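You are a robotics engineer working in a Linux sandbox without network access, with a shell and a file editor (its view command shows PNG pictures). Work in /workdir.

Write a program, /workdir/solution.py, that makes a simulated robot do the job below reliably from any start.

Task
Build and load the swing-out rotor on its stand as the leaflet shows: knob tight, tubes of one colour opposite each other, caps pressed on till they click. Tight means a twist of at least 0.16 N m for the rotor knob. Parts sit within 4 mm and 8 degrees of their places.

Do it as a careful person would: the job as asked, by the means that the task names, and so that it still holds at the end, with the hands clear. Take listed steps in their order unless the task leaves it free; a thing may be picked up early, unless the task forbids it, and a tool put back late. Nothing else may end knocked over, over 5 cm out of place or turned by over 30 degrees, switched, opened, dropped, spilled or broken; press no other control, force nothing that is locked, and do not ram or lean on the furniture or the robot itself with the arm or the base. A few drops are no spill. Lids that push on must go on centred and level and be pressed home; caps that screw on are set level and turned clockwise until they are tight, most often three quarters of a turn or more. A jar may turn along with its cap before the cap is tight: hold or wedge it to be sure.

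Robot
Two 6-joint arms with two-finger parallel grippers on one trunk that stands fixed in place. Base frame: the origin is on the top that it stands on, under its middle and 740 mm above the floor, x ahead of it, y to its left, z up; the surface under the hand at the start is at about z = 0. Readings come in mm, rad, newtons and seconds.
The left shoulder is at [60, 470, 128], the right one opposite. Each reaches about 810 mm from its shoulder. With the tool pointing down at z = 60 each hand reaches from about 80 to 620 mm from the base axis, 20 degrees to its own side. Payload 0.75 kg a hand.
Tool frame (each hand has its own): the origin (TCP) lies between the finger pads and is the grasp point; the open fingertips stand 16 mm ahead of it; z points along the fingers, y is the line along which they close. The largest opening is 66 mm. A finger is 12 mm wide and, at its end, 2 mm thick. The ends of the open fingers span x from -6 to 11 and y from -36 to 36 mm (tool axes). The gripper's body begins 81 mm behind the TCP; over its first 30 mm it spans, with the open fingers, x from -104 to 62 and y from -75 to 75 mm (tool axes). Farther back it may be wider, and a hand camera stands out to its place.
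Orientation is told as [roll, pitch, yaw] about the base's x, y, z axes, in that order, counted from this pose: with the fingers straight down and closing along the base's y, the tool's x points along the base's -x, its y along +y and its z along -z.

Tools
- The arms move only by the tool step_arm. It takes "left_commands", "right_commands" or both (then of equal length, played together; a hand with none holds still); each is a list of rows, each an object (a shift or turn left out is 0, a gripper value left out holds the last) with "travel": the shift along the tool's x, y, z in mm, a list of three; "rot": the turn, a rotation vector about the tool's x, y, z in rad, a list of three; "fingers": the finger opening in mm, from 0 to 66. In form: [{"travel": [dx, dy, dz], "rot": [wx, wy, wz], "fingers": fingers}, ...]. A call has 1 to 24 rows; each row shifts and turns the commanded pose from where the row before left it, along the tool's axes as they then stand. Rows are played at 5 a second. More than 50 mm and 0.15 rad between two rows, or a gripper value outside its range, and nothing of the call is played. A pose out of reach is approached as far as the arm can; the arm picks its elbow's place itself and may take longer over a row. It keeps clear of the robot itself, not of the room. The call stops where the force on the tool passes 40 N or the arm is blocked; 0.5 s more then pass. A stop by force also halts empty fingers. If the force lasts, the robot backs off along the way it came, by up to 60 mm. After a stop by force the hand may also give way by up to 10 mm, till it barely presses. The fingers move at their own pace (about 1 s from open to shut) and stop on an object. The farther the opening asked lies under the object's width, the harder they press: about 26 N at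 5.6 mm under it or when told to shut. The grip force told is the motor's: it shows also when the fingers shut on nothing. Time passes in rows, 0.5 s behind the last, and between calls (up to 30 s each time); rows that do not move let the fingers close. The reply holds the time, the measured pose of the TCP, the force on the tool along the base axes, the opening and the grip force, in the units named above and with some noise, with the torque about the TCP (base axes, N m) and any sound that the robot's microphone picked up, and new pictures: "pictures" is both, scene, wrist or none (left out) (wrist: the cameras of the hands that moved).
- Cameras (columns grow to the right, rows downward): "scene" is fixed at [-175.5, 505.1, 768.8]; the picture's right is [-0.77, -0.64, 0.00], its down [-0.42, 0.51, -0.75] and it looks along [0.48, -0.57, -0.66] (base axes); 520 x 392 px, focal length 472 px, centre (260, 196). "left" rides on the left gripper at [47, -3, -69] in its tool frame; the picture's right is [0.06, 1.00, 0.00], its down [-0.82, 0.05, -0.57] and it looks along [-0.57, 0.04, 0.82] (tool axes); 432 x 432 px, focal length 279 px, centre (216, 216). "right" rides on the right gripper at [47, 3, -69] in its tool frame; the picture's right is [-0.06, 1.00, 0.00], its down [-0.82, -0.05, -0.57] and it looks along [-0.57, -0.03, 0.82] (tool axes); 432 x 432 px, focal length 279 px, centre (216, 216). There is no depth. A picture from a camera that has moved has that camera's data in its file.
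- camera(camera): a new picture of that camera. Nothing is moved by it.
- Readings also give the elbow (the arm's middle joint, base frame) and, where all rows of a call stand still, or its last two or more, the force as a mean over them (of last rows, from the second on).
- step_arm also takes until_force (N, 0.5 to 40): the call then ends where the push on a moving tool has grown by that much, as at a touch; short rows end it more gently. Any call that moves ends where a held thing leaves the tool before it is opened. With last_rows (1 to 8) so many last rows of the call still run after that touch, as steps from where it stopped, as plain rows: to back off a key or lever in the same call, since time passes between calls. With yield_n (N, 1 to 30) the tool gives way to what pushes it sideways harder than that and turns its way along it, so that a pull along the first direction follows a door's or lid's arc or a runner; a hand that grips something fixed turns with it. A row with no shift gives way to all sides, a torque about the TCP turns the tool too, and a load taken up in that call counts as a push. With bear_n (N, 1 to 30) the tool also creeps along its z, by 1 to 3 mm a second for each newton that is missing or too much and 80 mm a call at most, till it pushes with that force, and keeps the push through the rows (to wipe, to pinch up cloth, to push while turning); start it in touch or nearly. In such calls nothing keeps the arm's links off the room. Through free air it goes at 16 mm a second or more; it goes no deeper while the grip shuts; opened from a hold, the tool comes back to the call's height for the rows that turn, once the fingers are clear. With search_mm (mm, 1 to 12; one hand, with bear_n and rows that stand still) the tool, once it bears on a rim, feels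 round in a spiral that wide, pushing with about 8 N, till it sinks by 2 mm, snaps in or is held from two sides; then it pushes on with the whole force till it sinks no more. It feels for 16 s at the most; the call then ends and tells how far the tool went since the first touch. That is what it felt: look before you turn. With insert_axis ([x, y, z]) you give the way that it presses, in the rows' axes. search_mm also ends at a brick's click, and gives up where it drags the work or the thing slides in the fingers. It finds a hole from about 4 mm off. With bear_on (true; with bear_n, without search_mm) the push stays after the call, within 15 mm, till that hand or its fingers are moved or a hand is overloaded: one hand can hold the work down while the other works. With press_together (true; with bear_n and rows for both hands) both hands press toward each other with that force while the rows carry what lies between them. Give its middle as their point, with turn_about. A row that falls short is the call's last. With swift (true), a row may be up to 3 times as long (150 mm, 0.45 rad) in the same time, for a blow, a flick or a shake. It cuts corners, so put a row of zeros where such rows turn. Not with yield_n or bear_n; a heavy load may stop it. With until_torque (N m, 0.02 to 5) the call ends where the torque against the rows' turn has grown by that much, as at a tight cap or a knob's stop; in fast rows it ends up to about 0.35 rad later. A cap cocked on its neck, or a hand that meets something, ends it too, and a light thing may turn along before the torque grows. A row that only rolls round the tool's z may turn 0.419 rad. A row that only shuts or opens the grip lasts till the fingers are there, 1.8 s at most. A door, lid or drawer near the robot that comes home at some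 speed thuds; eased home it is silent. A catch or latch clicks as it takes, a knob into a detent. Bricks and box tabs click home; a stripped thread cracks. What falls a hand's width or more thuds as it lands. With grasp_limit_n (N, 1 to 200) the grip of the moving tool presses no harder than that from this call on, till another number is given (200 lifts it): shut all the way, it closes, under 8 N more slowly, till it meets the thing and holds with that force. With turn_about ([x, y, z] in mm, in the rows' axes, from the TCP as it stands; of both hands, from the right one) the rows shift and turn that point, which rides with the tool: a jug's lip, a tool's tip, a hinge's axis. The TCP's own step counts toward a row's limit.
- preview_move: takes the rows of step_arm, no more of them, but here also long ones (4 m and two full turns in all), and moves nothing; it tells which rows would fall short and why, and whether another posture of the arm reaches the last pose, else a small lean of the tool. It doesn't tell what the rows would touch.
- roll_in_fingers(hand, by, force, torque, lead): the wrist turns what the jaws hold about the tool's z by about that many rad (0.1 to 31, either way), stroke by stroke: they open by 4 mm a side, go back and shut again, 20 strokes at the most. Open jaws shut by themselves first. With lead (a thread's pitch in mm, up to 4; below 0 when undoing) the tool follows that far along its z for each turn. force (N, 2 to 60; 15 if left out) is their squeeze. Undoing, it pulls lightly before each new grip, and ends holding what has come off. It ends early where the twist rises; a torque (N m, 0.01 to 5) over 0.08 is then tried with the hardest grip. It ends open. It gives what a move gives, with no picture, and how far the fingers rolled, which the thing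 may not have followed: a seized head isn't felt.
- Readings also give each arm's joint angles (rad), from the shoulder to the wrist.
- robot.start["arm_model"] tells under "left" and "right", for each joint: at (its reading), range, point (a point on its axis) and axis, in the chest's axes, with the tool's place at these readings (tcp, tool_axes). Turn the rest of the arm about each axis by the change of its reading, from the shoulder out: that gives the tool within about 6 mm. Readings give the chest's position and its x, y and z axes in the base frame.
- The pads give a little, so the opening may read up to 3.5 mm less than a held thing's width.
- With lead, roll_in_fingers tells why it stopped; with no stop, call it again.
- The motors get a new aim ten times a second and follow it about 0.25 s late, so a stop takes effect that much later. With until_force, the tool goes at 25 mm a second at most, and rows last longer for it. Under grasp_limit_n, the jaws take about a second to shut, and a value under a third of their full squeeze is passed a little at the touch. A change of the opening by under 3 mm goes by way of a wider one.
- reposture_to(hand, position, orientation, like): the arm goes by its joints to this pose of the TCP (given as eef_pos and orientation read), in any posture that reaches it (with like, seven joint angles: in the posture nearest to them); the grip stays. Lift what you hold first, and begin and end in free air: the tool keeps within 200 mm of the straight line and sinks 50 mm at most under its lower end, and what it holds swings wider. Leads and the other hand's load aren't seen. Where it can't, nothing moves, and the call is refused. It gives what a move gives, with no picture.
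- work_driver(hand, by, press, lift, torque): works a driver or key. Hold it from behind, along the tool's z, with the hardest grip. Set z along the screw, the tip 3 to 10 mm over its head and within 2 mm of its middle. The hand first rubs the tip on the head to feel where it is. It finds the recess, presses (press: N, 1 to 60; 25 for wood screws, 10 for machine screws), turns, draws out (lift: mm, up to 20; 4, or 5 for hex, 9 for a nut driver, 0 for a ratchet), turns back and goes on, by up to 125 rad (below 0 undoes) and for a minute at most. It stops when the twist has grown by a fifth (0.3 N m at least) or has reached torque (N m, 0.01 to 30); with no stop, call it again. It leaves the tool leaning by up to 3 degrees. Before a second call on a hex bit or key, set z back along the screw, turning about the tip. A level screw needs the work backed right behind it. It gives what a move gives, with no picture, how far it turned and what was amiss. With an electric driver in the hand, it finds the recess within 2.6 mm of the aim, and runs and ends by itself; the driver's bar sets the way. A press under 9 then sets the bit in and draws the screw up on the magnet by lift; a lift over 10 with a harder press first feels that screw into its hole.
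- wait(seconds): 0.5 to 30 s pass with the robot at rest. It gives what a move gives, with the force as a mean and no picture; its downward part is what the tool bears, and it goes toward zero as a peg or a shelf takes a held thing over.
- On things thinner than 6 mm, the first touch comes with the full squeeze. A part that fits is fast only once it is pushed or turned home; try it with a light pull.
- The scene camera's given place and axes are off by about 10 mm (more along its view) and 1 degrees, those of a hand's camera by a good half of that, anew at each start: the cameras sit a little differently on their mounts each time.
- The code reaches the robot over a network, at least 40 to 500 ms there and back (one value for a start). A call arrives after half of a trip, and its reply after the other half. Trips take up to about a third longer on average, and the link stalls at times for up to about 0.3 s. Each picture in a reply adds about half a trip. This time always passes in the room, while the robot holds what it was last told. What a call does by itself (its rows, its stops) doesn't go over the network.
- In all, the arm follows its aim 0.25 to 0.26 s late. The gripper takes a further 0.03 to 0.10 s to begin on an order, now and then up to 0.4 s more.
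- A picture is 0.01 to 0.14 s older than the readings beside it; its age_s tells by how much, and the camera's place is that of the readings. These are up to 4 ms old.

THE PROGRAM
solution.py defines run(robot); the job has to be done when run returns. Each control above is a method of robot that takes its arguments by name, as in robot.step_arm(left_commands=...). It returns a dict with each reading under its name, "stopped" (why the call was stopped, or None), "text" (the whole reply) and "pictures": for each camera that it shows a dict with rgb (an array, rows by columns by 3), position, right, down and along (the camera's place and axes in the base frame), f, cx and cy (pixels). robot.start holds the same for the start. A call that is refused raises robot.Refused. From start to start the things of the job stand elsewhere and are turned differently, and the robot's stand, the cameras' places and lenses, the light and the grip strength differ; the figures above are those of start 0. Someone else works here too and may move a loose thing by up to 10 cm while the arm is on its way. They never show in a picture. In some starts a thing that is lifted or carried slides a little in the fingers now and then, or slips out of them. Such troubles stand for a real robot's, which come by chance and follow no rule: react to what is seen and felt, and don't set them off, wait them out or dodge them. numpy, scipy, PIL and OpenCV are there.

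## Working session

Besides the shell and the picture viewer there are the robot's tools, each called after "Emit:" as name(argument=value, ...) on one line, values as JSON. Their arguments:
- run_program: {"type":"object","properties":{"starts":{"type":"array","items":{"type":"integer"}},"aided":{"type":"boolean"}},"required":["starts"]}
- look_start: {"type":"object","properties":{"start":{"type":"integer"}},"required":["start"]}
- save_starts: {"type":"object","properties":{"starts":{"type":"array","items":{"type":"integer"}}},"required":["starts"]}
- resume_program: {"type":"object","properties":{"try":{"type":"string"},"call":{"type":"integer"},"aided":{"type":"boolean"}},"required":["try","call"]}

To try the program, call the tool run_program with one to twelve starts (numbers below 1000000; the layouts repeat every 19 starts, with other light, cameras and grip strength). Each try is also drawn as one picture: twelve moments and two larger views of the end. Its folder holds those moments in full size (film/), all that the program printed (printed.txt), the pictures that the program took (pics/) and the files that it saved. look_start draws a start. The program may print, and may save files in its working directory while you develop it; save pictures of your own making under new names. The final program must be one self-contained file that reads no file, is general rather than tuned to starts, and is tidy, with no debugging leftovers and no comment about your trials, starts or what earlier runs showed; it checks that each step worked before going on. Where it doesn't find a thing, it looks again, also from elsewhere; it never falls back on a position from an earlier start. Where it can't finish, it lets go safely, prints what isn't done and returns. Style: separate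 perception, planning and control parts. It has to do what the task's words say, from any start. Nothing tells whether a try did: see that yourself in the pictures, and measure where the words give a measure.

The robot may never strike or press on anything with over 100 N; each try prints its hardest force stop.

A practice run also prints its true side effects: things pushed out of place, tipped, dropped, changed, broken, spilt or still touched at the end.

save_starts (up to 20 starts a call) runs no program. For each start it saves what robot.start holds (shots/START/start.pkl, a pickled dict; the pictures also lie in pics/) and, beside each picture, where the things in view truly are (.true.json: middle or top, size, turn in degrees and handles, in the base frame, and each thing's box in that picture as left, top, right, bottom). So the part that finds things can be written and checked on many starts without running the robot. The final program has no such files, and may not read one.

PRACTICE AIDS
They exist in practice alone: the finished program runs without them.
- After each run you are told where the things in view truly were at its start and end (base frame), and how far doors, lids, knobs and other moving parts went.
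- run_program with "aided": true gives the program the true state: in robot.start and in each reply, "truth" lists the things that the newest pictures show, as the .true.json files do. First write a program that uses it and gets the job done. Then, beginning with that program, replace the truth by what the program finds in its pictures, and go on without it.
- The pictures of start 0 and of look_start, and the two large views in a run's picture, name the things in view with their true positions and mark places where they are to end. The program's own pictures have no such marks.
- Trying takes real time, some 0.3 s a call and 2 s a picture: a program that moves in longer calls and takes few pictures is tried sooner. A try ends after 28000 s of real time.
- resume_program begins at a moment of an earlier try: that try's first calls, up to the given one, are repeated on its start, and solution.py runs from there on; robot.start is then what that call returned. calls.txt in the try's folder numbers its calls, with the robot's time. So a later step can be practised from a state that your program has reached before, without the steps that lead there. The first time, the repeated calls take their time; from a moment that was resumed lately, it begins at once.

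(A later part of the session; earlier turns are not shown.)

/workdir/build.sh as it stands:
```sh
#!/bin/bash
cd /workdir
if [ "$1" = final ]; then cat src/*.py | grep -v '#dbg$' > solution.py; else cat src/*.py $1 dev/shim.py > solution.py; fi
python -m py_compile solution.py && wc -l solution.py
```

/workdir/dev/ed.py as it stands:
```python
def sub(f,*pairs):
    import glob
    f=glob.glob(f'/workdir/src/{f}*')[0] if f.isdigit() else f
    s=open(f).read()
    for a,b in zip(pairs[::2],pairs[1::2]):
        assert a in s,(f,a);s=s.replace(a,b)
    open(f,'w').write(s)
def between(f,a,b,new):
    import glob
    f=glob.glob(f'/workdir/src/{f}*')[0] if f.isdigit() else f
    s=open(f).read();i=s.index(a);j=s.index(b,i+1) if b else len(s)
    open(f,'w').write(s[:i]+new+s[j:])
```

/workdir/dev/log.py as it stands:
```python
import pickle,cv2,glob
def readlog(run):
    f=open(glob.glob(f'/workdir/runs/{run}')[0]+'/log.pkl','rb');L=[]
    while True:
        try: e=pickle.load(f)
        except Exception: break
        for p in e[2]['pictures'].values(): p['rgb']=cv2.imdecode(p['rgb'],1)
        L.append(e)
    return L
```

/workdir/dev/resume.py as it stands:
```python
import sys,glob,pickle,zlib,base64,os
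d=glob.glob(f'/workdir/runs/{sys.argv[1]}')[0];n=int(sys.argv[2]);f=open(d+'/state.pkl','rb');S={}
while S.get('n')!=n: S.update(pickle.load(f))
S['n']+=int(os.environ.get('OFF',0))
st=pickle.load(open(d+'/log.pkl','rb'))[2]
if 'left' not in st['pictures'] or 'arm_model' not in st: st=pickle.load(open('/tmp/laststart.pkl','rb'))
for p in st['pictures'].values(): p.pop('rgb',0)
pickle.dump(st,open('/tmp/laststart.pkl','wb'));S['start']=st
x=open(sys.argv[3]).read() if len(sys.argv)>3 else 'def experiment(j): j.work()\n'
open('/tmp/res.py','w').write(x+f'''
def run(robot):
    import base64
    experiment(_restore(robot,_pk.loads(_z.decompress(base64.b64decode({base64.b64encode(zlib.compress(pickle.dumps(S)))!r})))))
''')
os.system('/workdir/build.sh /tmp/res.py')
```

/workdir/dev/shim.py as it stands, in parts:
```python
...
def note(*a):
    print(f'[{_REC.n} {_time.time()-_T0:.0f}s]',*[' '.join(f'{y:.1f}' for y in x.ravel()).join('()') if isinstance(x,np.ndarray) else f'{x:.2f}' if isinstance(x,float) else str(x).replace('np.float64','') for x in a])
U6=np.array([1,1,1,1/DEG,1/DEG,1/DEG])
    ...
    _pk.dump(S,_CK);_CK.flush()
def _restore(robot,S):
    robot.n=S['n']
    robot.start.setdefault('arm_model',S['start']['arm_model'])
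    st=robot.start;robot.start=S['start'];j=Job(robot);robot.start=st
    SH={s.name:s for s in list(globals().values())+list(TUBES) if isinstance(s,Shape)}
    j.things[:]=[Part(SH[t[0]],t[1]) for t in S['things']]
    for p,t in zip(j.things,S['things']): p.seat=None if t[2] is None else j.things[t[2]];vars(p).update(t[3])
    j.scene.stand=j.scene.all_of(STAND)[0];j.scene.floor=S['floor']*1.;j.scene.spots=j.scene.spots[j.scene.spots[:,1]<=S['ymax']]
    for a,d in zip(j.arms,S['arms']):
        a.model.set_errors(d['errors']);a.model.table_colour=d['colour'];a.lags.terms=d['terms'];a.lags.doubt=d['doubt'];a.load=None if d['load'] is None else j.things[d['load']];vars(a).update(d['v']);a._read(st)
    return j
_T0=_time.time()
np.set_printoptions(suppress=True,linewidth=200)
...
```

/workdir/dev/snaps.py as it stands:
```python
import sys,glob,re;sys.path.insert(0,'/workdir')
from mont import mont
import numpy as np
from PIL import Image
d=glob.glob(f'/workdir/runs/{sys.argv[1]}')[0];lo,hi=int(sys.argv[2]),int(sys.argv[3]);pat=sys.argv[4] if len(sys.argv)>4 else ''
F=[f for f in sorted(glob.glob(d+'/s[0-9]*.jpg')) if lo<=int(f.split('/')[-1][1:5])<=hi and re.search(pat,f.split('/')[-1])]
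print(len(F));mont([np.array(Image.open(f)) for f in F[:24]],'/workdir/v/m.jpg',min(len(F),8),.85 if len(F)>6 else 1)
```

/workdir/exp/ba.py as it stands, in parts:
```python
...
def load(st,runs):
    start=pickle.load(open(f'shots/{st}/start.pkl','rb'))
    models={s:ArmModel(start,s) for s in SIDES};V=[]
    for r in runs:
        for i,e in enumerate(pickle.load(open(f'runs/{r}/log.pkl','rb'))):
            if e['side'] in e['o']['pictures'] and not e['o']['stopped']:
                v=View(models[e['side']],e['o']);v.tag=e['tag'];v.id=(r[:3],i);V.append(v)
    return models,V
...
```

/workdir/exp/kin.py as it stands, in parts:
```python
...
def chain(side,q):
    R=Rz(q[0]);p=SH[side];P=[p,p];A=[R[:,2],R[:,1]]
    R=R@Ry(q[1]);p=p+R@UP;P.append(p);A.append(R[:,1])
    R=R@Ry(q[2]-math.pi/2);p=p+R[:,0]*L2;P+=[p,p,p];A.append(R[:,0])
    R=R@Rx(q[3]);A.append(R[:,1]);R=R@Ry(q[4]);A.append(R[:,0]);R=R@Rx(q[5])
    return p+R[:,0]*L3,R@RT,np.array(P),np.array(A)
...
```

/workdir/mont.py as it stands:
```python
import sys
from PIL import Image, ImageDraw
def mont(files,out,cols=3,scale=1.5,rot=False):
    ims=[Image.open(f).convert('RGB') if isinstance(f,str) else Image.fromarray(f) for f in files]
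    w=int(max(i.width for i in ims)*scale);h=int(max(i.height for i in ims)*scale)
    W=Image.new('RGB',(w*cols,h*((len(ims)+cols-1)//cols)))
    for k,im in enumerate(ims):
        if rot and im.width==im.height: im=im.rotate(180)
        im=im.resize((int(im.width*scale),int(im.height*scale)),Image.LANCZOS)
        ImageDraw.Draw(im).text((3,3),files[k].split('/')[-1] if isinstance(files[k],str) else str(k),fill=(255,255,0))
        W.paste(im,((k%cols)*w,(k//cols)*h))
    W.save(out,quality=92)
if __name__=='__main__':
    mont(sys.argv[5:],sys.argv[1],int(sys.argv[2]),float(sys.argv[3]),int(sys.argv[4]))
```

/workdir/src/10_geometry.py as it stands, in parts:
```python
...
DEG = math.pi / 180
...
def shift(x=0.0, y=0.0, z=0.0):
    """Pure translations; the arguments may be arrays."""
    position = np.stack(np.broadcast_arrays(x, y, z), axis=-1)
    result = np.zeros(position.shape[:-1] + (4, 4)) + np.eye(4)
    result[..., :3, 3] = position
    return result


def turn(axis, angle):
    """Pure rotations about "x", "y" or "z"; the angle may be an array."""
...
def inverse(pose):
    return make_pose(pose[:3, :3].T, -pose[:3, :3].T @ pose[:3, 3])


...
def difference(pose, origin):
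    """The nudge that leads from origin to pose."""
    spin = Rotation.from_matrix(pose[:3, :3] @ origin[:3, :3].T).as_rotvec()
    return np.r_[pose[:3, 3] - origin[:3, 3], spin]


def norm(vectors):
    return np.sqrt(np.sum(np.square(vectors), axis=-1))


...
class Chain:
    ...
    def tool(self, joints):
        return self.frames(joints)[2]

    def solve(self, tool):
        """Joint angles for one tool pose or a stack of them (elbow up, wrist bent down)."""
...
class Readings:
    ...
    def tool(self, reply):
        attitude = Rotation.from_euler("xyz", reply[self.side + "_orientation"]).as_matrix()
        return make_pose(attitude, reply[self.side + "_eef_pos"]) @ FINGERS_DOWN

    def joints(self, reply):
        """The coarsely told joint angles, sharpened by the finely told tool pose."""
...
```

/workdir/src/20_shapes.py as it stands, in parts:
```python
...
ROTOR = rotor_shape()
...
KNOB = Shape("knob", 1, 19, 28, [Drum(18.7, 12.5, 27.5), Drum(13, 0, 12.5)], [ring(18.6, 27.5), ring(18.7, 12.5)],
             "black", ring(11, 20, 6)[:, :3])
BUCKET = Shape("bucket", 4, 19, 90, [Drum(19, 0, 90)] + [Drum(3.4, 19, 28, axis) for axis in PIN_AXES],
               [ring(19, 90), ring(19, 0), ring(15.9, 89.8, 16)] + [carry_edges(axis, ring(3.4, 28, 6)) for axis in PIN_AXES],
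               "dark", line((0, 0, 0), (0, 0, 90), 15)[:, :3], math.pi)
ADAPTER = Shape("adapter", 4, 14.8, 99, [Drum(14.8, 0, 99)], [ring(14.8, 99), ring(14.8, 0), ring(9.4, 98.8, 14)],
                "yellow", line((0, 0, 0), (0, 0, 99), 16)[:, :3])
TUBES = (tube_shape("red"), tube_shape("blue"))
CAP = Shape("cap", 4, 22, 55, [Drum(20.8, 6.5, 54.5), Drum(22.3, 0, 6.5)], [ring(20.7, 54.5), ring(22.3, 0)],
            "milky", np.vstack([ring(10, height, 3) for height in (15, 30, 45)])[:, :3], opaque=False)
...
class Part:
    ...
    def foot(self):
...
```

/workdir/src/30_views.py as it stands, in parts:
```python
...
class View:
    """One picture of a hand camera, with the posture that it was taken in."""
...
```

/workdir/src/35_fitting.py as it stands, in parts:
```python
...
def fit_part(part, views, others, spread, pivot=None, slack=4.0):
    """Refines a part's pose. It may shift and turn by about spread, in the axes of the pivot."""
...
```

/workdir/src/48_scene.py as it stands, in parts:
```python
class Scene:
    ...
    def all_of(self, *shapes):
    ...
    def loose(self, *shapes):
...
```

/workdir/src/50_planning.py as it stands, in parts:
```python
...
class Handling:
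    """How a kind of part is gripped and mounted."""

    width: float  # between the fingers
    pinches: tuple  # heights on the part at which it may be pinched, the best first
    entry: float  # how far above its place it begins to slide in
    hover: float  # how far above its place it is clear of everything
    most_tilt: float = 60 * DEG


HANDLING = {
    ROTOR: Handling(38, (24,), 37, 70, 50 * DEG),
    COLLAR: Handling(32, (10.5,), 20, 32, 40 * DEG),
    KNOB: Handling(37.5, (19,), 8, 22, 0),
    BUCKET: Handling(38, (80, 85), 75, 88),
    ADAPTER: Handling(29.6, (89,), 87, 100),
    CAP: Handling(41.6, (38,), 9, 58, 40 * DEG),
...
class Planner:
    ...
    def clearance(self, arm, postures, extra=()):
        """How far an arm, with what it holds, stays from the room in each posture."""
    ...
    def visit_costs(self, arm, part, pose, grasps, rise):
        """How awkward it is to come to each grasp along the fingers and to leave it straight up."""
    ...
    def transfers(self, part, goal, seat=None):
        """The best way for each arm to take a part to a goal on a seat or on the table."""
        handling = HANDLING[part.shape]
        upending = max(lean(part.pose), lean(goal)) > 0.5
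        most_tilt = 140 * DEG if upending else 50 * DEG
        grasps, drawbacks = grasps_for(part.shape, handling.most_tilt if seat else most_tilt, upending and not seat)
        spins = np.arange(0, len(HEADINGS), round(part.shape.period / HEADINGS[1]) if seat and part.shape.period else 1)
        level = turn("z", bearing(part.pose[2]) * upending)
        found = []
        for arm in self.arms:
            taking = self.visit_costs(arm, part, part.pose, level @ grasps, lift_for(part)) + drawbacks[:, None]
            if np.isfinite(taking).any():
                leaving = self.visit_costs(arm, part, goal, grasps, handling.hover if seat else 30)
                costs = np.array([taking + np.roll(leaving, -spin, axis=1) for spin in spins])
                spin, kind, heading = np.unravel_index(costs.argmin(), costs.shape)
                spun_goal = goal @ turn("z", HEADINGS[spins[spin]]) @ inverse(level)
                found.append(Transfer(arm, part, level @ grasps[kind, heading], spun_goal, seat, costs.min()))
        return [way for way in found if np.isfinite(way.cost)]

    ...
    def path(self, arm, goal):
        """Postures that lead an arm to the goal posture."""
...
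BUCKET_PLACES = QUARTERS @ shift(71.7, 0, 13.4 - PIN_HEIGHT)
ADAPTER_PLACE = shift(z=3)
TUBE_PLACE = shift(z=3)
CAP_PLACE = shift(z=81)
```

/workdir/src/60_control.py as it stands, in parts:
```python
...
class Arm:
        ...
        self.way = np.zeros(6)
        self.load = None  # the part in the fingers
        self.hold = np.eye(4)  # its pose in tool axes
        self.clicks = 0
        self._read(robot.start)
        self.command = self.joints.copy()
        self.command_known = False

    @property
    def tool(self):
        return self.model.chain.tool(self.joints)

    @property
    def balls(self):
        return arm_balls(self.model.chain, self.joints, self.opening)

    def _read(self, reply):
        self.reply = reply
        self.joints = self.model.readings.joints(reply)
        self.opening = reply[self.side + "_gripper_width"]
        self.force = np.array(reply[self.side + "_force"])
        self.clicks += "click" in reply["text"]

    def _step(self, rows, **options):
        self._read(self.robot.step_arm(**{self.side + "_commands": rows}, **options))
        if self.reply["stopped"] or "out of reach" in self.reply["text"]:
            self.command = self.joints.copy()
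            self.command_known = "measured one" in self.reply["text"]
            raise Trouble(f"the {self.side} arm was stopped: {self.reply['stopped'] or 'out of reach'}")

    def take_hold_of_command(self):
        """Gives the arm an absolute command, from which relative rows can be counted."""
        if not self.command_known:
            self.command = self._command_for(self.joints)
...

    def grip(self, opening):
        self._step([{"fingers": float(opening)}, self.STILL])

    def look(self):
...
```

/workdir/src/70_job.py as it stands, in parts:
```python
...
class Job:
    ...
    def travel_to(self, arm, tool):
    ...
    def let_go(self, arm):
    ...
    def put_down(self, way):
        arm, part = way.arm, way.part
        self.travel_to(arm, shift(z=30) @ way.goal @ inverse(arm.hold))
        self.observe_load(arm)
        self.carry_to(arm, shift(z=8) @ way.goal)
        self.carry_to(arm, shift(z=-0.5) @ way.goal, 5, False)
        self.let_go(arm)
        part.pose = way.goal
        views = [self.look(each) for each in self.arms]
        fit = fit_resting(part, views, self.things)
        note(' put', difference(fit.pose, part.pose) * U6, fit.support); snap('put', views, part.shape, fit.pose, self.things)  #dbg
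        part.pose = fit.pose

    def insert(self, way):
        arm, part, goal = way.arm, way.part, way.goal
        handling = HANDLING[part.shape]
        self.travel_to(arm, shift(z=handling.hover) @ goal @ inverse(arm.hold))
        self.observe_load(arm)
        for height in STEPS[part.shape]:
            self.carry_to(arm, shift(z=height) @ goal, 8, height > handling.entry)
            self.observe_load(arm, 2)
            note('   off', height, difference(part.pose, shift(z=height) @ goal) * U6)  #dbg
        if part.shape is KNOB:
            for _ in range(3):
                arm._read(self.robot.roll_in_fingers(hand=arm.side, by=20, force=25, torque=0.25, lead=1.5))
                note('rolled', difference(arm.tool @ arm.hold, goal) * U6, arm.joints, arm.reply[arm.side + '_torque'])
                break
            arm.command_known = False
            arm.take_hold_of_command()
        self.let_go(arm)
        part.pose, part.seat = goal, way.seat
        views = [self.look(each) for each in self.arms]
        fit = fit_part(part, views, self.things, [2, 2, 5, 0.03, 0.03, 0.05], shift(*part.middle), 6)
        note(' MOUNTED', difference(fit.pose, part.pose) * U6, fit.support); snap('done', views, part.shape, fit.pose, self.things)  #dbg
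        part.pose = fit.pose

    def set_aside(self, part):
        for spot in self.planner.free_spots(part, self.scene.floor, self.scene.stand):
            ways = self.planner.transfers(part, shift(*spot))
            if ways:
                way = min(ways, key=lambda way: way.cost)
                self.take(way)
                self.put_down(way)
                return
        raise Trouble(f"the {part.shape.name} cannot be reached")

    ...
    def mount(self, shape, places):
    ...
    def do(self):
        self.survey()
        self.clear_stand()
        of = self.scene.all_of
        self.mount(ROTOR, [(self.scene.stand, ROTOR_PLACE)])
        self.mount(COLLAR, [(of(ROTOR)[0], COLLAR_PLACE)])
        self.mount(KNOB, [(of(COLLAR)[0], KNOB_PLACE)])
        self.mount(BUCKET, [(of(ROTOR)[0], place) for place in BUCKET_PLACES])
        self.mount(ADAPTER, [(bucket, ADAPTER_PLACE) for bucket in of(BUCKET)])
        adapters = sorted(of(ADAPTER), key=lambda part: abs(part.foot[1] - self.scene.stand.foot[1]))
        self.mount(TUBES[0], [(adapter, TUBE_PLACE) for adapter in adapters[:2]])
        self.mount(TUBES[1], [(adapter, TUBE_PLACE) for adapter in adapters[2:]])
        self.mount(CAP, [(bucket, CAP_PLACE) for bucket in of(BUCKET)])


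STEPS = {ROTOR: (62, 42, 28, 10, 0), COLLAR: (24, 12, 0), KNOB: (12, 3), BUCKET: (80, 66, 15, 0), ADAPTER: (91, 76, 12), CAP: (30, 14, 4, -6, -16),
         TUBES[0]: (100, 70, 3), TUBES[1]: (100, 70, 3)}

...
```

```bash
cd /workdir && python - <<'E'
exec(open('/workdir/dev/ed.py').read())
sub('50',"    most_tilt: float = 60 * DEG\n","    most_tilt: float = 60 * DEG\n    release: float = 0.0  # how far above its place the fingers must let go of it\n",
"Handling(29.6, (89,), 87, 100)","Handling(29.6, (89,), 87, 100, release=10)",
"leaving = self.visit_costs(arm, part, goal, grasps, handling.hover if seat else 30)","release = handling.release if seat else 0\n                leaving = self.visit_costs(arm, part, shift(z=release) @ goal, grasps, handling.hover - release if seat else 30)")
sub('dev/snaps.py',"mont([np.array(Image.open(f)) for f in F[:24]],'/workdir/v/m.jpg',min(len(F),8),.85 if len(F)>6 else 1)","mont([np.array(Image.open(f)) for f in F[:16]],'/workdir/v/m.jpg',min(len(F),8),.7 if len(F)>6 else 1)")
E
cat > exp/b1.py <<'E'
def experiment(j):
    of=j.scene.all_of
    ro=of(ROTOR)[0];views=[j.look(a) for a in j.arms]
    f=fit_part(ro,views,j.things,[.5,.5,.5,.003,.003,.05]);note('rotor',difference(f.pose,ro.pose)*U6,f.support);ro.pose=f.pose
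    for b in of(BUCKET): b.pose=min([ro.pose@p for p in BUCKET_PLACES],key=lambda p:norm(p[:3,3]-b.foot))
    j.mount(ADAPTER, [(bucket, ADAPTER_PLACE) for bucket in of(BUCKET)])
    adapters = sorted(of(ADAPTER), key=lambda part: abs(part.foot[1] - j.scene.stand.foot[1]))
    j.mount(TUBES[0], [(adapter, TUBE_PLACE) for adapter in adapters[:2]])
    j.mount(TUBES[1], [(adapter, TUBE_PLACE) for adapter in adapters[2:]])
    j.mount(CAP, [(bucket, CAP_PLACE) for bucket in of(BUCKET)])
E
python dev/resume.py '012*' 430 exp/b1.py
```

```text
1737 solution.py
```

Emit:
resume_program(try="012_start17", call=430)

```text
start 17: the program ran to its end; ended at 780 s after 35 calls; force stops 0; side effects: none; picture: runs/013_start17/film.png
truly, at the start (base frame, mm): rotor middle [495.0, 240.0, 19.0], turned 0.0 degrees; brass collar middle [233.0, -27.0, 6.0], turned 132.0 degrees; rotor bucket middle [182.0, -137.0, 45.0], turned 119.0 degrees; tube adapter middle [266.0, -404.0, 50.0], turned 32.0 degrees; rotor bucket middle [329.0, 68.0, 45.0], turned -9.0 degrees; tube adapter middle [568.0, -424.0, 50.0], turned 91.0 degrees; blue sample tube middle [247.0, 130.0, 65.0], turned -91.0 degrees; rotor bucket middle [419.0, -251.0, 45.0], turned 52.0 degrees; tube adapter middle [219.0, -209.0, 50.0], turned -36.0 degrees; rotor bucket middle [492.0, -255.0, 45.0], turned 0.0 degrees; tube adapter middle [596.0, -363.0, 50.0], turned 97.0 degrees; blue sample tube middle [246.0, 88.0, 65.0], turned -91.0 degrees; rotor knob middle [300.0, -95.0, 14.0], turned -170.0 degrees; bucket cap middle [134.0, -270.0, 28.0], turned -39.0 degrees; bucket cap middle [400.0, -442.0, 28.0], turned 167.0 degrees; bucket cap middle [444.0, -368.0, 28.0], turned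 -92.0 degrees
truly, at the end (base frame, mm): rotor middle [397.0, -90.0, 95.0], turned -89.0 degrees; brass collar middle [398.0, -89.0, 120.0], turned 114.0 degrees; rotor bucket middle [182.0, -137.0, 45.0], turned 119.0 degrees; tube adapter middle [266.0, -404.0, 50.0], turned 32.0 degrees; rotor bucket middle [395.0, -17.0, 65.0], turned 92.0 degrees; tube adapter middle [568.0, -424.0, 50.0], turned 91.0 degrees; rotor bucket middle [452.0, -188.0, 19.0], turned 148.0 degrees; tube adapter middle [396.0, -198.0, 50.0], turned -173.0 degrees; rotor bucket middle [492.0, -255.0, 45.0], turned 0.0 degrees; tube adapter middle [596.0, -363.0, 50.0], turned 97.0 degrees; blue sample tube middle [246.0, 88.0, 65.0], turned -91.0 degrees; rotor knob middle [397.0, -90.0, 140.0], turned 51.0 degrees; bucket cap middle [134.0, -270.0, 28.0], turned -39.0 degrees; bucket cap middle [400.0, -442.0, 28.0], turned 167.0 degrees; bucket cap middle [444.0, -368.0, 28.0], turned -92.0 degrees; bucket cap middle [328.0, -320.0, 28.0], turned 143.0 degrees
```

```bash
cd /workdir && python - <<'E'
exec(open('/workdir/dev/ed.py').read())
sub('60','''    def grip(self, opening):''','''    @property
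    def twist(self):
        """The torque against a clockwise turn of the hand as it points down, with the joint's friction."""
        return self.reply[self.side + "_torque"][2]

    def roll(self, angle, stride=0.4, **options):
        """Rolls the hand about its fingers' line; tells whether it got all the way."""
        for share in np.array_split(np.ones(math.ceil(abs(angle) / stride)), math.ceil(abs(angle) / stride / self.ROWS_PER_CALL)):
            step = angle / math.ceil(abs(angle) / stride)
            try:
                self._step([{"rot": [0.0, 0.0, step]}] * len(share), **options)
            except Trouble:
                return False
            self.command[5] += step * len(share)
        self.way[5] = np.sign(angle)
        return True

    def grip(self, opening):''')
between('70',"        if part.shape is KNOB:\n            for _ in","        self.let_go(arm)\n        part.pose, part.seat",'''        if part.shape is KNOB:
            self.screw_down(arm, goal)
''')
sub('70',"        handling = HANDLING[part.shape]\n        self.travel_to(arm, shift(z=handling.hover)","""        handling = HANDLING[part.shape]
        if part.shape is KNOB:
            goal = goal @ turn("z", arm.model.chain.solve(goal @ inverse(arm.hold))[5] + 2.4)
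        self.travel_to(arm, shift(z=handling.hover)""",
"    def set_aside(self",'''    def screw_down(self, arm, goal):
        for stroke in range(12):
            if not arm.roll(2.4 - arm.joints[5], 0.15, until_torque=0.2):
                note('stop', arm.joints[5], arm.twist, arm.tool[:3, 3] - goal[:3, 3])
                for _ in range(8):
                    arm.roll(0.05)
                    note(' step', arm.joints[5], arm.twist, arm.tool[:3, 3] - goal[:3, 3])
                    if arm.twist > 0.45:
                        arm.roll(-0.02)
                        return
            note('stroke', arm.joints[5], arm.twist, arm.tool[:3, 3] - goal[:3, 3])
            arm.grip(52)
            arm.roll(-2.6 - arm.joints[5])
            arm.roll(0.2)
            note('free', arm.twist, arm.tool[:3, 3] - goal[:3, 3])
            arm.grip(0)

    def set_aside(self''',
"        self.mount(BUCKET, [(of","""        ro = of(ROTOR)[0]
        f = fit_part(ro, [self.look(a) for a in self.arms], self.things, [.5, .5, .5, .003, .003, .05]); note('rotor', difference(f.pose, ro.pose) * U6, f.support); ro.pose = f.pose
        self.mount(BUCKET, [(of""",
"        fit = fit_part(part, views, self.things, [2, 2, 5, 0.03, 0.03, 0.05], shift(*part.middle), 6)\n","        fit = fit_part(part, views, self.things, [2, 2, 8, 0.03, 0.03, 0.05], shift(*part.middle), 6)\n",
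"TUBES[0]: (100, 70, 3), TUBES[1]: (100, 70, 3)","TUBES[0]: (100, 70, 10), TUBES[1]: (100, 70, 10)")
E
./build.sh
```

```text
1756 solution.py
```

Emit:
run_program(starts=[15,2,3,6])

```text
start 15: the program ran to its end; ended at 466 s after 231 calls; force stops 0; side effects: rotor bucket is still touched; picture: runs/014_start15/film.png
truly, at the start (base frame, mm): rotor middle [395.0, 153.0, 19.0], turned 3.0 degrees; brass collar middle [165.0, -53.0, 6.0], turned 89.0 degrees; rotor bucket middle [158.0, -159.0, 45.0], turned -147.0 degrees; tube adapter middle [210.0, -268.0, 50.0], turned -31.0 degrees; red sample tube middle [248.0, 174.0, 65.0], turned -87.0 degrees; rotor bucket middle [374.0, -12.0, 45.0], turned -68.0 degrees; tube adapter middle [204.0, -511.0, 50.0], turned -64.0 degrees; blue sample tube middle [252.0, 90.0, 65.0], turned -87.0 degrees; rotor bucket middle [324.0, -117.0, 45.0], turned -157.0 degrees; tube adapter middle [471.0, -307.0, 50.0], turned -119.0 degrees; red sample tube middle [250.0, 132.0, 65.0], turned -87.0 degrees; rotor bucket middle [300.0, -194.0, 45.0], turned -72.0 degrees; tube adapter middle [342.0, -428.0, 50.0], turned -77.0 degrees; blue sample tube middle [254.0, 48.0, 65.0], turned -87.0 degrees; rotor knob middle [287.0, -280.0, 14.0], turned 112.0 degrees; bucket cap middle [253.0, -422.0, 28.0], turned -32.0 degrees
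truly, at the end (base frame, mm): rotor middle [397.0, -140.0, 95.0], turned 90.0 degrees; brass collar middle [397.0, -140.0, 120.0], turned 143.0 degrees; rotor bucket middle [158.0, -159.0, 45.0], turned -147.0 degrees; tube adapter middle [210.0, -268.0, 50.0], turned -31.0 degrees; rotor bucket middle [374.0, -12.0, 45.0], turned -68.0 degrees; tube adapter middle [204.0, -511.0, 50.0], turned -64.0 degrees; blue sample tube middle [252.0, 90.0, 65.0], turned -87.0 degrees; rotor bucket middle [232.0, -102.0, 45.0], turned -134.0 degrees; tube adapter middle [471.0, -307.0, 50.0], turned -119.0 degrees; red sample tube middle [250.0, 132.0, 65.0], turned -87.0 degrees; rotor bucket middle [374.0, -330.0, 75.0], turned 180.0 degrees; tube adapter middle [342.0, -428.0, 50.0], turned -77.0 degrees; blue sample tube middle [254.0, 48.0, 65.0], turned -87.0 degrees; rotor knob middle [397.0, -140.0, 140.0], turned 158.0 degrees; bucket cap middle [253.0, -422.0, 28.0], turned -32.0 degrees; bucket cap middle [547.0, -450.0, 28.0], turned -67.0 degrees

start 2: the program ran to its end; ended at 179 s after 77 calls; force stops 0; side effects: rotor adapter is still touched; picture: runs/014_start2/film.png
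truly, at the start (base frame, mm): rotor middle [413.0, 145.0, 19.0], turned -89.0 degrees; brass collar middle [288.0, -139.0, 6.0], turned -64.0 degrees; rotor bucket middle [230.0, -35.0, 45.0], turned 60.0 degrees; tube adapter middle [169.0, -313.0, 50.0], turned 90.0 degrees; red sample tube middle [200.0, 236.0, 65.0], turned -74.0 degrees; rotor bucket middle [362.0, -171.0, 45.0], turned 9.0 degrees; tube adapter middle [221.0, -113.0, 50.0], turned 51.0 degrees; blue sample tube middle [224.0, 155.0, 65.0], turned -74.0 degrees; rotor bucket middle [249.0, -221.0, 45.0], turned -113.0 degrees; tube adapter middle [429.0, -14.0, 50.0], turned 117.0 degrees; red sample tube middle [212.0, 195.0, 65.0], turned -74.0 degrees; rotor bucket middle [440.0, -500.0, 45.0], turned -122.0 degrees; tube adapter middle [512.0, -461.0, 50.0], turned -132.0 degrees; blue sample tube middle [235.0, 114.0, 65.0], turned -74.0 degrees; rotor knob middle [471.0, -127.0, 14.0], turned 99.0 degrees; bucket cap middle [428.0, -380.0, 28.0], turned 26.0 degrees
truly, at the end (base frame, mm): rotor middle [413.0, 145.0, 19.0], turned -89.0 degrees; brass collar middle [288.0, -139.0, 6.0], turned -64.0 degrees; rotor bucket middle [230.0, -35.0, 45.0], turned 60.0 degrees; tube adapter middle [169.0, -313.0, 50.0], turned 90.0 degrees; red sample tube middle [200.0, 236.0, 65.0], turned -74.0 degrees; rotor bucket middle [362.0, -171.0, 45.0], turned 9.0 degrees; blue sample tube middle [224.0, 155.0, 65.0], turned -74.0 degrees; rotor bucket middle [249.0, -221.0, 45.0], turned -113.0 degrees; tube adapter middle [430.0, -17.0, 71.0], turned 117.0 degrees; red sample tube middle [212.0, 195.0, 65.0], turned -74.0 degrees; rotor bucket middle [440.0, -500.0, 45.0], turned -122.0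 degrees; tube adapter middle [512.0, -461.0, 50.0], turned -132.0 degrees; blue sample tube middle [235.0, 114.0, 65.0], turned -74.0 degrees; rotor knob middle [471.0, -127.0, 14.0], turned 99.0 degrees; bucket cap middle [428.0, -380.0, 28.0], turned 26.0 degrees; bucket cap middle [450.0, -239.0, 28.0], turned -159.0 degrees

start 3: the program ran to its end; ended at 977 s after 588 calls; force stops 0; side effects: none; picture: runs/014_start3/film.png
truly, at the start (base frame, mm): rotor middle [416.0, 113.0, 19.0], turned 174.0 degrees; brass collar middle [163.0, -44.0, 6.0], turned -115.0 degrees; rotor bucket middle [318.0, -574.0, 45.0], turned -46.0 degrees; tube adapter middle [357.0, -215.0, 50.0], turned 84.0 degrees; red sample tube middle [218.0, 162.0, 65.0], turned -109.0 degrees; rotor bucket middle [105.0, -259.0, 45.0], turned 1.0 degrees; tube adapter middle [486.0, -322.0, 50.0], turned -64.0 degrees; blue sample tube middle [191.0, 83.0, 65.0], turned -109.0 degrees; rotor bucket middle [447.0, -74.0, 45.0], turned 141.0 degrees; tube adapter middle [472.0, -205.0, 50.0], turned 160.0 degrees; red sample tube middle [204.0, 123.0, 65.0], turned -109.0 degrees; rotor bucket middle [258.0, -167.0, 45.0], turned 102.0 degrees; tube adapter middle [399.0, -298.0, 50.0], turned -19.0 degrees; blue sample tube middle [177.0, 43.0, 65.0], turned -109.0 degrees; rotor knob middle [173.0, -177.0, 14.0], turned -54.0 degrees; bucket cap middle [292.0, -386.0, 28.0], turned 136.0 degrees
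truly, at the end (base frame, mm): rotor middle [397.0, -140.0, 95.0], turned 92.0 degrees; brass collar middle [397.0, -140.0, 120.0], turned -159.0 degrees; rotor bucket middle [400.0, -211.0, 65.0], turned 92.0 degrees; tube adapter middle [325.0, -141.0, 74.0], turned -36.0 degrees; red sample tube middle [326.0, -140.0, 90.0], turned -104.0 degrees; rotor bucket middle [325.0, -141.0, 65.0], turned 2.0 degrees; tube adapter middle [400.0, -210.0, 74.0], turned -52.0 degrees; blue sample tube middle [396.0, -67.0, 90.0], turned -134.0 degrees; rotor bucket middle [469.0, -137.0, 65.0], turned 2.0 degrees; tube adapter middle [469.0, -137.0, 74.0], turned 160.0 degrees; red sample tube middle [469.0, -138.0, 90.0], turned -143.0 degrees; rotor bucket middle [396.0, -68.0, 65.0], turned 91.0 degrees; tube adapter middle [396.0, -68.0, 74.0], turned -16.0 degrees; blue sample tube middle [400.0, -210.0, 90.0], turned -155.0 degrees; rotor knob middle [397.0, -140.0, 140.0], turned 80.0 degrees; bucket cap middle [292.0, -386.0, 28.0], turned 136.0 degrees

start 6: the program ran to its end; ended at 506 s after 246 calls; force stops 0; side effects: none; picture: runs/014_start6/film.png
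truly, at the start (base frame, mm): rotor middle [406.0, 133.0, 19.0], turned 92.0 degrees; brass collar middle [384.0, -398.0, 6.0], turned -62.0 degrees; rotor bucket middle [142.0, -136.0, 45.0], turned 50.0 degrees; tube adapter middle [211.0, -552.0, 50.0], turned -6.0 degrees; red sample tube middle [216.0, 147.0, 65.0], turned -128.0 degrees; rotor bucket middle [372.0, -61.0, 45.0], turned -134.0 degrees; tube adapter middle [162.0, -224.0, 50.0], turned 107.0 degrees; blue sample tube middle [165.0, 81.0, 65.0], turned -128.0 degrees; rotor bucket middle [423.0, -219.0, 45.0], turned -96.0 degrees; tube adapter middle [305.0, -27.0, 50.0], turned -7.0 degrees; red sample tube middle [191.0, 114.0, 65.0], turned -128.0 degrees; rotor bucket middle [249.0, -207.0, 45.0], turned 172.0 degrees; tube adapter middle [370.0, -472.0, 50.0], turned -137.0 degrees; blue sample tube middle [139.0, 48.0, 65.0], turned -128.0 degrees; rotor knob middle [451.0, -321.0, 14.0], turned -173.0 degrees; bucket cap middle [610.0, -402.0, 28.0], turned -75.0 degrees
truly, at the end (base frame, mm): rotor middle [397.0, -140.0, 95.0], turned 0.0 degrees; brass collar middle [397.0, -140.0, 120.0], turned 58.0 degrees; rotor bucket middle [142.0, -136.0, 45.0], turned 50.0 degrees; tube adapter middle [211.0, -552.0, 50.0], turned -6.0 degrees; red sample tube middle [216.0, 147.0, 65.0], turned -128.0 degrees; rotor bucket middle [223.0, -81.0, 45.0], turned 0.0 degrees; tube adapter middle [162.0, -224.0, 50.0], turned 107.0 degrees; blue sample tube middle [165.0, 81.0, 65.0], turned -128.0 degrees; rotor bucket middle [312.0, -327.0, 45.0], turned 165.0 degrees; tube adapter middle [305.0, -27.0, 50.0], turned -7.0 degrees; red sample tube middle [191.0, 114.0, 65.0], turned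 -128.0 degrees; rotor bucket middle [249.0, -207.0, 45.0], turned 172.0 degrees; tube adapter middle [370.0, -472.0, 50.0], turned -137.0 degrees; blue sample tube middle [139.0, 48.0, 65.0], turned -128.0 degrees; rotor knob middle [397.0, -140.0, 140.0], turned 53.0 degrees; bucket cap middle [610.0, -402.0, 28.0], turned -75.0 degrees
```

```bash
cd /workdir && for s in 15 2 6; do echo == $s; grep -v '^ *$' runs/014_start$s/printed.txt | tail -6 | cut -c1-330; done; echo == 3;  grep -v '^ *$' runs/014_start3/printed.txt | grep -E 'stop|step|stroke|free|rotor \(|MOUNTED|TAKE|!!|CRASH' | cut -c1-200
```

```text
== 15
[223 312s] helper left [(0.9), (0.9), (1.0)]
[226 315s]  refit (-0.1 -0.0 -0.0 -0.0 0.0 0.3) 0.81 97
[229 317s]  at grasp (1.6 0.8 1.1 -0.1 0.2 -0.0)
[230 317s]  closed 37.20 32.70 (1.4 0.8 0.2 -0.0 0.4 0.0)
CRASH path:1242 < travel:1488 < travel_to:1494 < insert:1602 < mount:1661 < do:1673 < run:1686 < run:1753 Trouble('there is no clear way for the right arm')
real 324 cpu 64
== 2
[69 163s] helper left [(1.4), (1.6), (1.7)]
[72 175s]  refit (-1.0 -1.1 -0.2 0.0 -0.0 0.0) 0.89 87
[75 177s]  at grasp (0.9 -0.8 1.7 0.1 -0.0 -0.0)
[76 178s]  closed 27.30 33.10 (1.0 -1.7 -0.4 -0.2 -0.1 0.2)
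CRASH path:1242 < travel:1488 < travel_to:1494 < put_down:1586 < set_aside:1640 < clear_stand:1649 < do:1666 < run:1686 < run:1753 Trouble('there is no clear way for the right arm')
real 183 cpu 60
== 6
[243 351s]  MOUNTED (-0.2 -1.6 -0.3 -1.0 0.3 -0.0) 0.84
[245 353s] rotor (0.4 -0.9 -0.9 0.0 0.0 0.2) 0.85
[245 355s] TAKE bucket (142.1 -136.0 45.0) right tilt 0 cost 1.41 to (398.1 -212.8 21.1)
[245 355s] helper left [(2.0), (2.6), (3.0)]
CRASH path:1242 < travel:1488 < travel_to:1494 < take:1540 < mount:1660 < do:1673 < run:1686 < run:1753 Trouble('there is no clear way for the right arm')
real 359 cpu 71
== 3
[69 158s] TAKE adapter (355.5 -217.2 49.6) right tilt 0 cost 1.09 to (270.0 -276.0 0.0)
[88 182s] TAKE adapter (470.1 -208.9 49.4) right tilt 0 cost 1.12 to (418.0 -392.0 0.0)
[106 200s] TAKE bucket (446.7 -77.0 44.8) right tilt 10 cost 1.28 to (254.0 -40.0 0.0)
[124 215s] TAKE rotor (416.8 110.8 19.4) right tilt 30 cost 2.82 to (395.9 -142.6 76.3)
[155 242s]  MOUNTED (-0.1 0.8 0.8 0.1 0.1 0.1) 0.82
[155 242s] TAKE collar (162.1 -44.8 6.2) right tilt 0 cost 1.42 to (395.8 -141.9 115.0)
[181 267s]  MOUNTED (-0.3 -0.7 -0.5 -0.4 -0.0 0.0) 0.89
[181 267s] TAKE knob (170.8 -178.2 13.9) right tilt 0 cost 1.21 to (395.6 -142.6 126.6)
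[201 291s] stroke 2.39 0.11 (0.1 0.4 29.7)
[204 293s] free 0.03 (0.0 0.5 26.8)
[207 298s] stroke 2.39 0.11 (0.2 0.2 25.4)
[210 299s] free 0.05 (-0.7 -0.2 24.1)
[213 303s] stroke 2.40 0.16 (0.2 -0.5 23.2)
[216 305s] free 0.00 (-0.1 0.1 23.0)
[219 311s] stroke 2.40 0.10 (0.4 -0.7 22.5)
[222 312s] free 0.05 (-0.2 0.2 22.7)
[225 317s] stroke 2.40 0.11 (0.3 -0.8 22.2)
[228 319s] free 0.04 (-0.2 0.8 22.3)
  !! 230 step_arm ['stopped in row 9 (right hand): the torque grew by the amount asked; the commanded pose is now the measured one']
[230 322s] stop -1.28 -0.39 (0.3 -0.2 21.9)
[231 322s]  step -1.27 0.37 (0.3 -0.2 21.9)
[232 323s]  step -1.22 0.37 (0.3 -0.1 21.9)
[233 323s]  step -1.17 0.65 (0.0 0.3 21.9)
[239 326s]  MOUNTED (0.2 -0.8 -0.5 -0.7 -0.2 0.0) 0.84
[241 328s] rotor (0.2 -0.8 -0.5 0.0 -0.0 0.1) 0.83
[241 329s] TAKE bucket (253.7 -39.6 45.4) right tilt 0 cost 1.48 to (467.6 -143.0 21.4)
[270 359s]  MOUNTED (-0.2 0.8 -0.4 0.1 0.1 -1.4) 0.75
[270 360s] TAKE bucket (256.9 -168.6 45.1) right tilt 0 cost 1.51 to (396.3 -70.8 21.6)
[299 388s]  MOUNTED (0.4 0.3 -0.6 0.2 -0.2 -0.6) 0.77
[299 389s] TAKE bucket (102.3 -259.3 45.0) right tilt 0 cost 1.54 to (324.2 -142.1 21.6)
[327 417s]  MOUNTED (1.5 0.4 -0.1 -0.5 -1.2 1.6) 0.67
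[327 417s] TAKE bucket (313.6 -578.9 45.1) right tilt 20 cost 2.19 to (395.5 -214.2 21.3)
[356 444s]  MOUNTED (1.0 -0.1 0.2 0.1 0.7 1.5) 0.71
[356 445s] TAKE adapter (418.1 -392.2 49.6) right tilt 0 cost 1.28 to (467.4 -142.2 24.0)
[382 474s]  MOUNTED (-0.5 0.4 0.6 -0.1 -0.1 -0.0) 0.84
[382 474s] TAKE adapter (396.2 -300.7 49.5) right tilt 0 cost 1.26 to (396.7 -70.5 24.1)
[407 502s]  MOUNTED (0.0 -0.3 1.2 -0.4 -0.1 -0.0) 0.79
[407 503s] TAKE adapter (271.2 -277.5 50.0) right tilt 0 cost 1.15 to (325.7 -141.7 24.5)
[433 528s]  MOUNTED (0.2 0.0 0.3 0.3 0.2 0.0) 0.84
[433 529s] TAKE adapter (483.6 -325.5 49.4) right tilt 0 cost 1.17 to (396.5 -214.4 24.5)
[459 555s]  MOUNTED (-0.4 0.3 0.2 0.2 -0.8 -0.0) 0.87
[459 556s] TAKE red tube (204.8 122.4 64.8) right tilt 20 cost 2.05 to (467.0 -141.8 27.6)
[485 588s]  MOUNTED (0.2 -0.3 1.2 -0.4 0.3 0.0) 0.55
[485 588s] TAKE red tube (218.4 161.6 64.8) right tilt 30 cost 2.98 to (325.9 -141.7 27.8)
[510 613s]  MOUNTED (0.3 -0.1 1.7 0.7 0.3 0.0) 0.79
[510 613s] TAKE blue tube (177.1 42.8 64.9) right tilt 10 cost 1.50 to (396.1 -214.1 27.6)
[535 642s]  MOUNTED (-0.0 0.1 1.1 -0.3 -0.0 -0.0) 0.54
[535 643s] TAKE blue tube (191.0 82.5 64.7) right tilt 10 cost 1.72 to (396.7 -70.8 28.3)
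[560 672s]  MOUNTED (-0.0 -0.5 1.4 -0.5 -0.3 -0.0) 0.84
[560 673s] TAKE cap (398.3 -494.8 27.2) right tilt 10 cost 1.25 to (467.6 -142.5 102.0)
  !! 585 step_arm ['heard: snap']
  !! 588 step_arm ["right hand out of reach, approached as far as the arm can: row 1 (row 1: the arm can't take that pose from this posture; short by 0.0 mm and 0.052 rad)"]
CRASH _step:1373 < grip:1446 < let_go:1578 < insert:1610 < mount:1661 < do:1678 < run:1686 < run:1753 Trouble('the right arm was stopped: out of reach')
```

```bash
cd /workdir && grep -v '^ *$' runs/014_start3/printed.txt | tail -26 | cut -c1-200;  python dev/snaps.py '014_start3' 558 590; python - <<'E'
import sys;sys.path.insert(0,'dev')
from log import readlog
L=readlog('014_start3')
for i,e in enumerate(L[-14:]): print(588-13+i,len(e[1].get('right_commands',[])),e[2]['right_eef_pos'],e[2]['right_gripper_width'],e[2]['right_force'],e[2]['right_joint angles'])
print(L[585][2].keys())
E
```

```text
[560 672s]  MOUNTED (-0.0 -0.5 1.4 -0.5 -0.3 -0.0) 0.84
[560 673s] TAKE cap (398.3 -494.8 27.2) right tilt 10 cost 1.25 to (467.6 -142.5 102.0)
[560 673s] helper left [(2.9), (3.0), (3.0)]
[563 677s]  refit (0.4 -0.4 -0.1 0.0 -0.0 0.0) 0.67 58
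[566 679s]  at grasp (0.2 1.4 -0.3 0.1 -0.1 -0.0)
[567 679s]  closed 40.70 25.00 (-0.5 0.5 -1.0 0.1 0.1 -0.2)
[572 687s]   held (0.8 -0.6 -0.4 0.2 0.4 -0.1) 0.80 79 40.70
[573 688s]   moved 132.00 (0.3 -3.1 3.7 -0.5 -0.7 -0.3) F (7.7 7.3 1.4)
[575 690s]   held (-0.3 -0.3 0.2 0.1 -0.2 -0.0) 0.81 77 40.70
[575 690s]    off 30 (0.6 -3.2 3.7 -0.4 -0.9 -0.3)
[576 691s]   moved 116.00 (-0.4 -0.2 -1.1 -0.0 -0.1 0.2) F (1.5 1.1 2.7)
[578 694s]   held (0.1 -0.0 -0.1 -0.1 0.0 0.0) 0.82 78 40.70
[578 694s]    off 14 (-0.1 -0.0 -1.2 0.1 -0.1 0.2)
[579 696s]   moved 106.00 (-0.2 -0.2 0.1 -0.0 0.1 0.2) F (0.4 0.9 1.7)
[581 699s]   held (-0.4 -0.6 0.2 0.5 0.4 -0.2) 0.68 78 40.90
[581 699s]    off 4 (0.5 -0.4 -0.5 -0.7 0.0 0.2)
[582 700s]   moved 96.00 (0.4 -0.1 7.5 0.5 -0.5 -0.1) F (6.4 5.3 3.1)
[584 703s]   held (-0.1 -0.1 0.3 0.3 0.2 -0.2) 0.70 77 40.90
[584 703s]    off -6 (0.5 0.1 7.3 0.2 -0.6 -0.1)
  !! 585 step_arm ['heard: snap']
[585 704s]   moved 86.00 (3.2 3.4 14.8 1.3 -1.5 -0.1) F (2.1 1.5 15.8)
[587 707s]   held (2.0 0.0 -1.0 -0.1 2.0 0.0) 0.71 71 40.80
[587 707s]    off -16 (1.6 2.0 15.2 0.1 0.0 -0.1)
  !! 588 step_arm ["right hand out of reach, approached as far as the arm can: row 1 (row 1: the arm can't take that pose from this posture; short by 0.0 mm and 0.052 rad)"]
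CRASH _step:1373 < grip:1446 < let_go:1578 < insert:1610 < mount:1661 < do:1678 < run:1686 < run:1753 Trouble('the right arm was stopped: out of reach')
real 709 cpu 102
8
575 1 [468.5, -138.5, 181.9] 40.7 [7.0, 6.5, 1.8] [0.679, 0.454, 0.0, 1.098, 0.007, 1.382, -0.113]
576 5 [468.3, -135.7, 161.1] 40.7 [1.5, 1.1, 2.7] [0.677, 0.466, 0.0, 1.147, 0.023, 1.33, -0.124]
577 0 [468.5, -135.6, 161.0] 40.7 [2.2, 1.8, 4.0] [0.677, 0.466, 0.0, 1.147, 0.024, 1.328, -0.124]
578 1 [468.5, -135.6, 160.9] 40.7 [0.3, 2.5, 3.4] [0.677, 0.466, 0.0, 1.147, 0.024, 1.326, -0.124]
579 3 [468.6, -135.8, 152.2] 40.9 [0.4, 0.9, 1.7] [0.677, 0.471, 0.0, 1.168, 0.024, 1.304, -0.124]
580 0 [468.6, -135.8, 151.9] 40.9 [0.5, 0.3, 1.6] [0.677, 0.471, 0.0, 1.168, 0.024, 1.304, -0.122]
581 1 [468.6, -135.8, 151.7] 40.9 [1.1, 0.8, 1.4] [0.677, 0.471, 0.0, 1.169, 0.024, 1.304, -0.122]
582 3 [468.1, -136.5, 149.8] 40.9 [6.4, 5.3, 3.1] [0.672, 0.454, 0.0, 1.208, 0.035, 1.262, -0.122]
583 0 [468.2, -136.4, 149.9] 40.9 [5.3, 4.5, 3.2] [0.672, 0.452, 0.0, 1.208, 0.037, 1.26, -0.122]
584 1 [468.1, -136.4, 149.9] 40.9 [6.2, 4.2, 3.2] [0.672, 0.452, 0.0, 1.21, 0.037, 1.26, -0.122]
585 5 [470.1, -134.0, 147.4] 40.8 [2.1, 1.5, 15.8] [0.672, 0.447, 0.0, 1.229, 0.042, 1.222, -0.124]
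586 0 [470.1, -133.9, 147.3] 40.8 [1.5, 2.2, 15.0] [0.672, 0.447, 0.0, 1.23, 0.042, 1.22, -0.124]
587 1 [470.1, -133.9, 147.3] 40.8 [0.5, 1.4, 15.5] [0.672, 0.447, 0.0, 1.23, 0.042, 1.22, -0.124]
588 2 [470.2, -134.2, 147.7] 57.5 [0.1, -0.4, 0.5] [0.672, 0.447, 0.0, 1.23, 0.04, 1.22, -0.124]
dict_keys(['stopped', 'text', 'clock', 'left_eef_pos', 'left_orientation', 'left_force', 'left_torque', 'left_gripper_width', 'left_finger_force', 'left_joint angles', 'left_elbow', 'right_eef_pos', 'right_orientation', 'right_force', 'right_torque', 'right_gripper_width', 'right_finger_force', 'right_joint angles', 'right_elbow', "right joints allow a turn about the tool's z of", 'chest position', 'chest axes', 'heard', 'pictures'])
```

View /workdir/v/m.jpg

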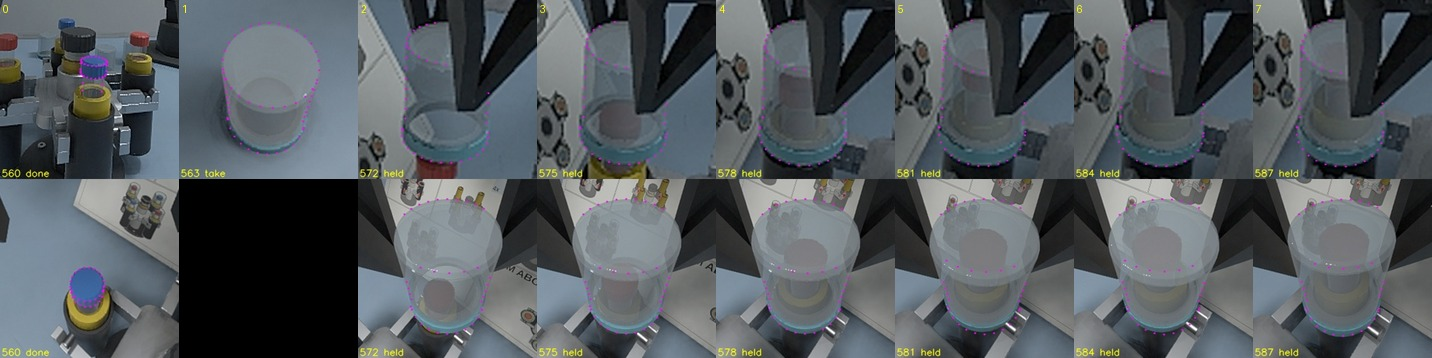

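```bash
cd /workdir && cat >> dev/lib.py <<'E'
U6=np.array([1,1,1,1/DEG,1/DEG,1/DEG])
def note(*a): print(*a)
def snap(*a): pass
def state(run,n=None,L=None):
    L=L or readlog(run);f=open(glob.glob(f'runs/{run}')[0]+'/state.pkl','rb');S={}
    try:
        while n is None or S.get('n')!=n: S.update(pickle.load(f))
    except EOFError: pass
    S['start']=L[0][2];s=open('dev/shim.py').read();exec(s[s.index('def _restore'):s.index('_T0=_time')],globals())
    class R: start=dict(L[S['n']][2])
    j=_restore(R(),S);j.L=L;j.n=S['n'];return j
def views_at(j,*calls): return [View(a.model,j.L[c][2]) for c in calls for a in j.arms if a.side in j.L[c][2]['pictures']]
E
cat > /tmp/t.py <<'E'
exec(open('/workdir/dev/lib.py').read())
j=state('014_start6');a=j.arms[1]
for x in j.arms:x._read(j.L[-1][2])
print(j.n,len(j.L))
ro=j.scene.all_of(ROTOR)[0];part=min(j.scene.loose(BUCKET),key=lambda p:norm(p.middle-[142,-136,45]))
way=[w for w in j.planner.transfers(part,ro.pose@BUCKET_PLACES[0],ro) if w.arm is a][0]
g=a.model.chain.solve(part.pose@way.grasp@shift(z=-60));ends=np.array([a.joints,g]);print(ends,a.tool[:3,3],j.arms[0].tool[:3,3])
print(j.planner.clearance(a,ends,[j.arms[0].balls]),j.planner.clearance(a,ends))
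j=state('014_start2');a=j.arms[1]
for x in j.arms:x._read(j.L[-1][2])
ends=np.array([a.joints]);print(a.joints,a.tool[:3,3],j.arms[0].tool[:3,3],j.planner.clearance(a,ends,[j.arms[0].balls]),j.planner.clearance(a,ends))
j=state('014_start15');a=j.arms[1]
for x in j.arms:x._read(j.L[-1][2])
ends=np.array([a.joints]);print(a.joints,a.tool[:3,3],j.arms[0].tool[:3,3],j.planner.clearance(a,ends,[j.arms[0].balls]),j.planner.clearance(a,ends))
E
OMP_NUM_THREADS=1 python /tmp/t.py; grep TAKE runs/014_start2/printed.txt runs/014_start15/printed.txt | tail -8
```

```text
245 247
[[ 0.8   0.38  1.04 -0.05  1.67 -0.91]
 [ 1.35 -0.01  1.85 -0.02  1.3  -1.12]] [ 396.84 -138.73  231.76] [294.78 -33.22 253.05]
[29.17 29.68] [30.   29.68]
[ 0.9   0.76  0.75 -0.04  1.43  0.1 ] [427.26 -16.8  126.31] [132.16 -10.13 166.85] [20.51] [20.51]
[ 0.43  0.04  1.91 -0.01  1.22 -1.19] [ 377.76 -324.98  118.05] [337.09  54.13 257.36] [27.82] [27.82]
runs/014_start2/printed.txt:[69 163s] TAKE adapter (426.9 -13.4 49.6) right tilt 10 cost 1.36 to (90.0 -148.0 0.0)
runs/014_start15/printed.txt:[69 147s] TAKE bucket (301.8 -191.5 45.0) right tilt 0 cost 1.08 to (378.0 -328.0 0.0)
runs/014_start15/printed.txt:[87 173s] TAKE bucket (326.1 -114.1 44.9) right tilt 0 cost 1.10 to (234.0 -100.0 0.0)
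runs/014_start15/printed.txt:[105 189s] TAKE rotor (395.7 156.0 19.2) left tilt 40 cost 3.55 to (399.3 -137.4 76.2)
runs/014_start15/printed.txt:[137 224s] TAKE collar (165.7 -50.6 6.1) right tilt 0 cost 1.40 to (399.1 -137.5 115.2)
runs/014_start15/printed.txt:[162 247s] TAKE knob (289.1 -278.0 13.8) right tilt 0 cost 1.25 to (399.3 -137.4 126.2)
runs/014_start15/printed.txt:[223 312s] TAKE bucket (377.1 -327.9 44.8) right tilt 0 cost 1.53 to (398.2 -66.2 21.7)
```

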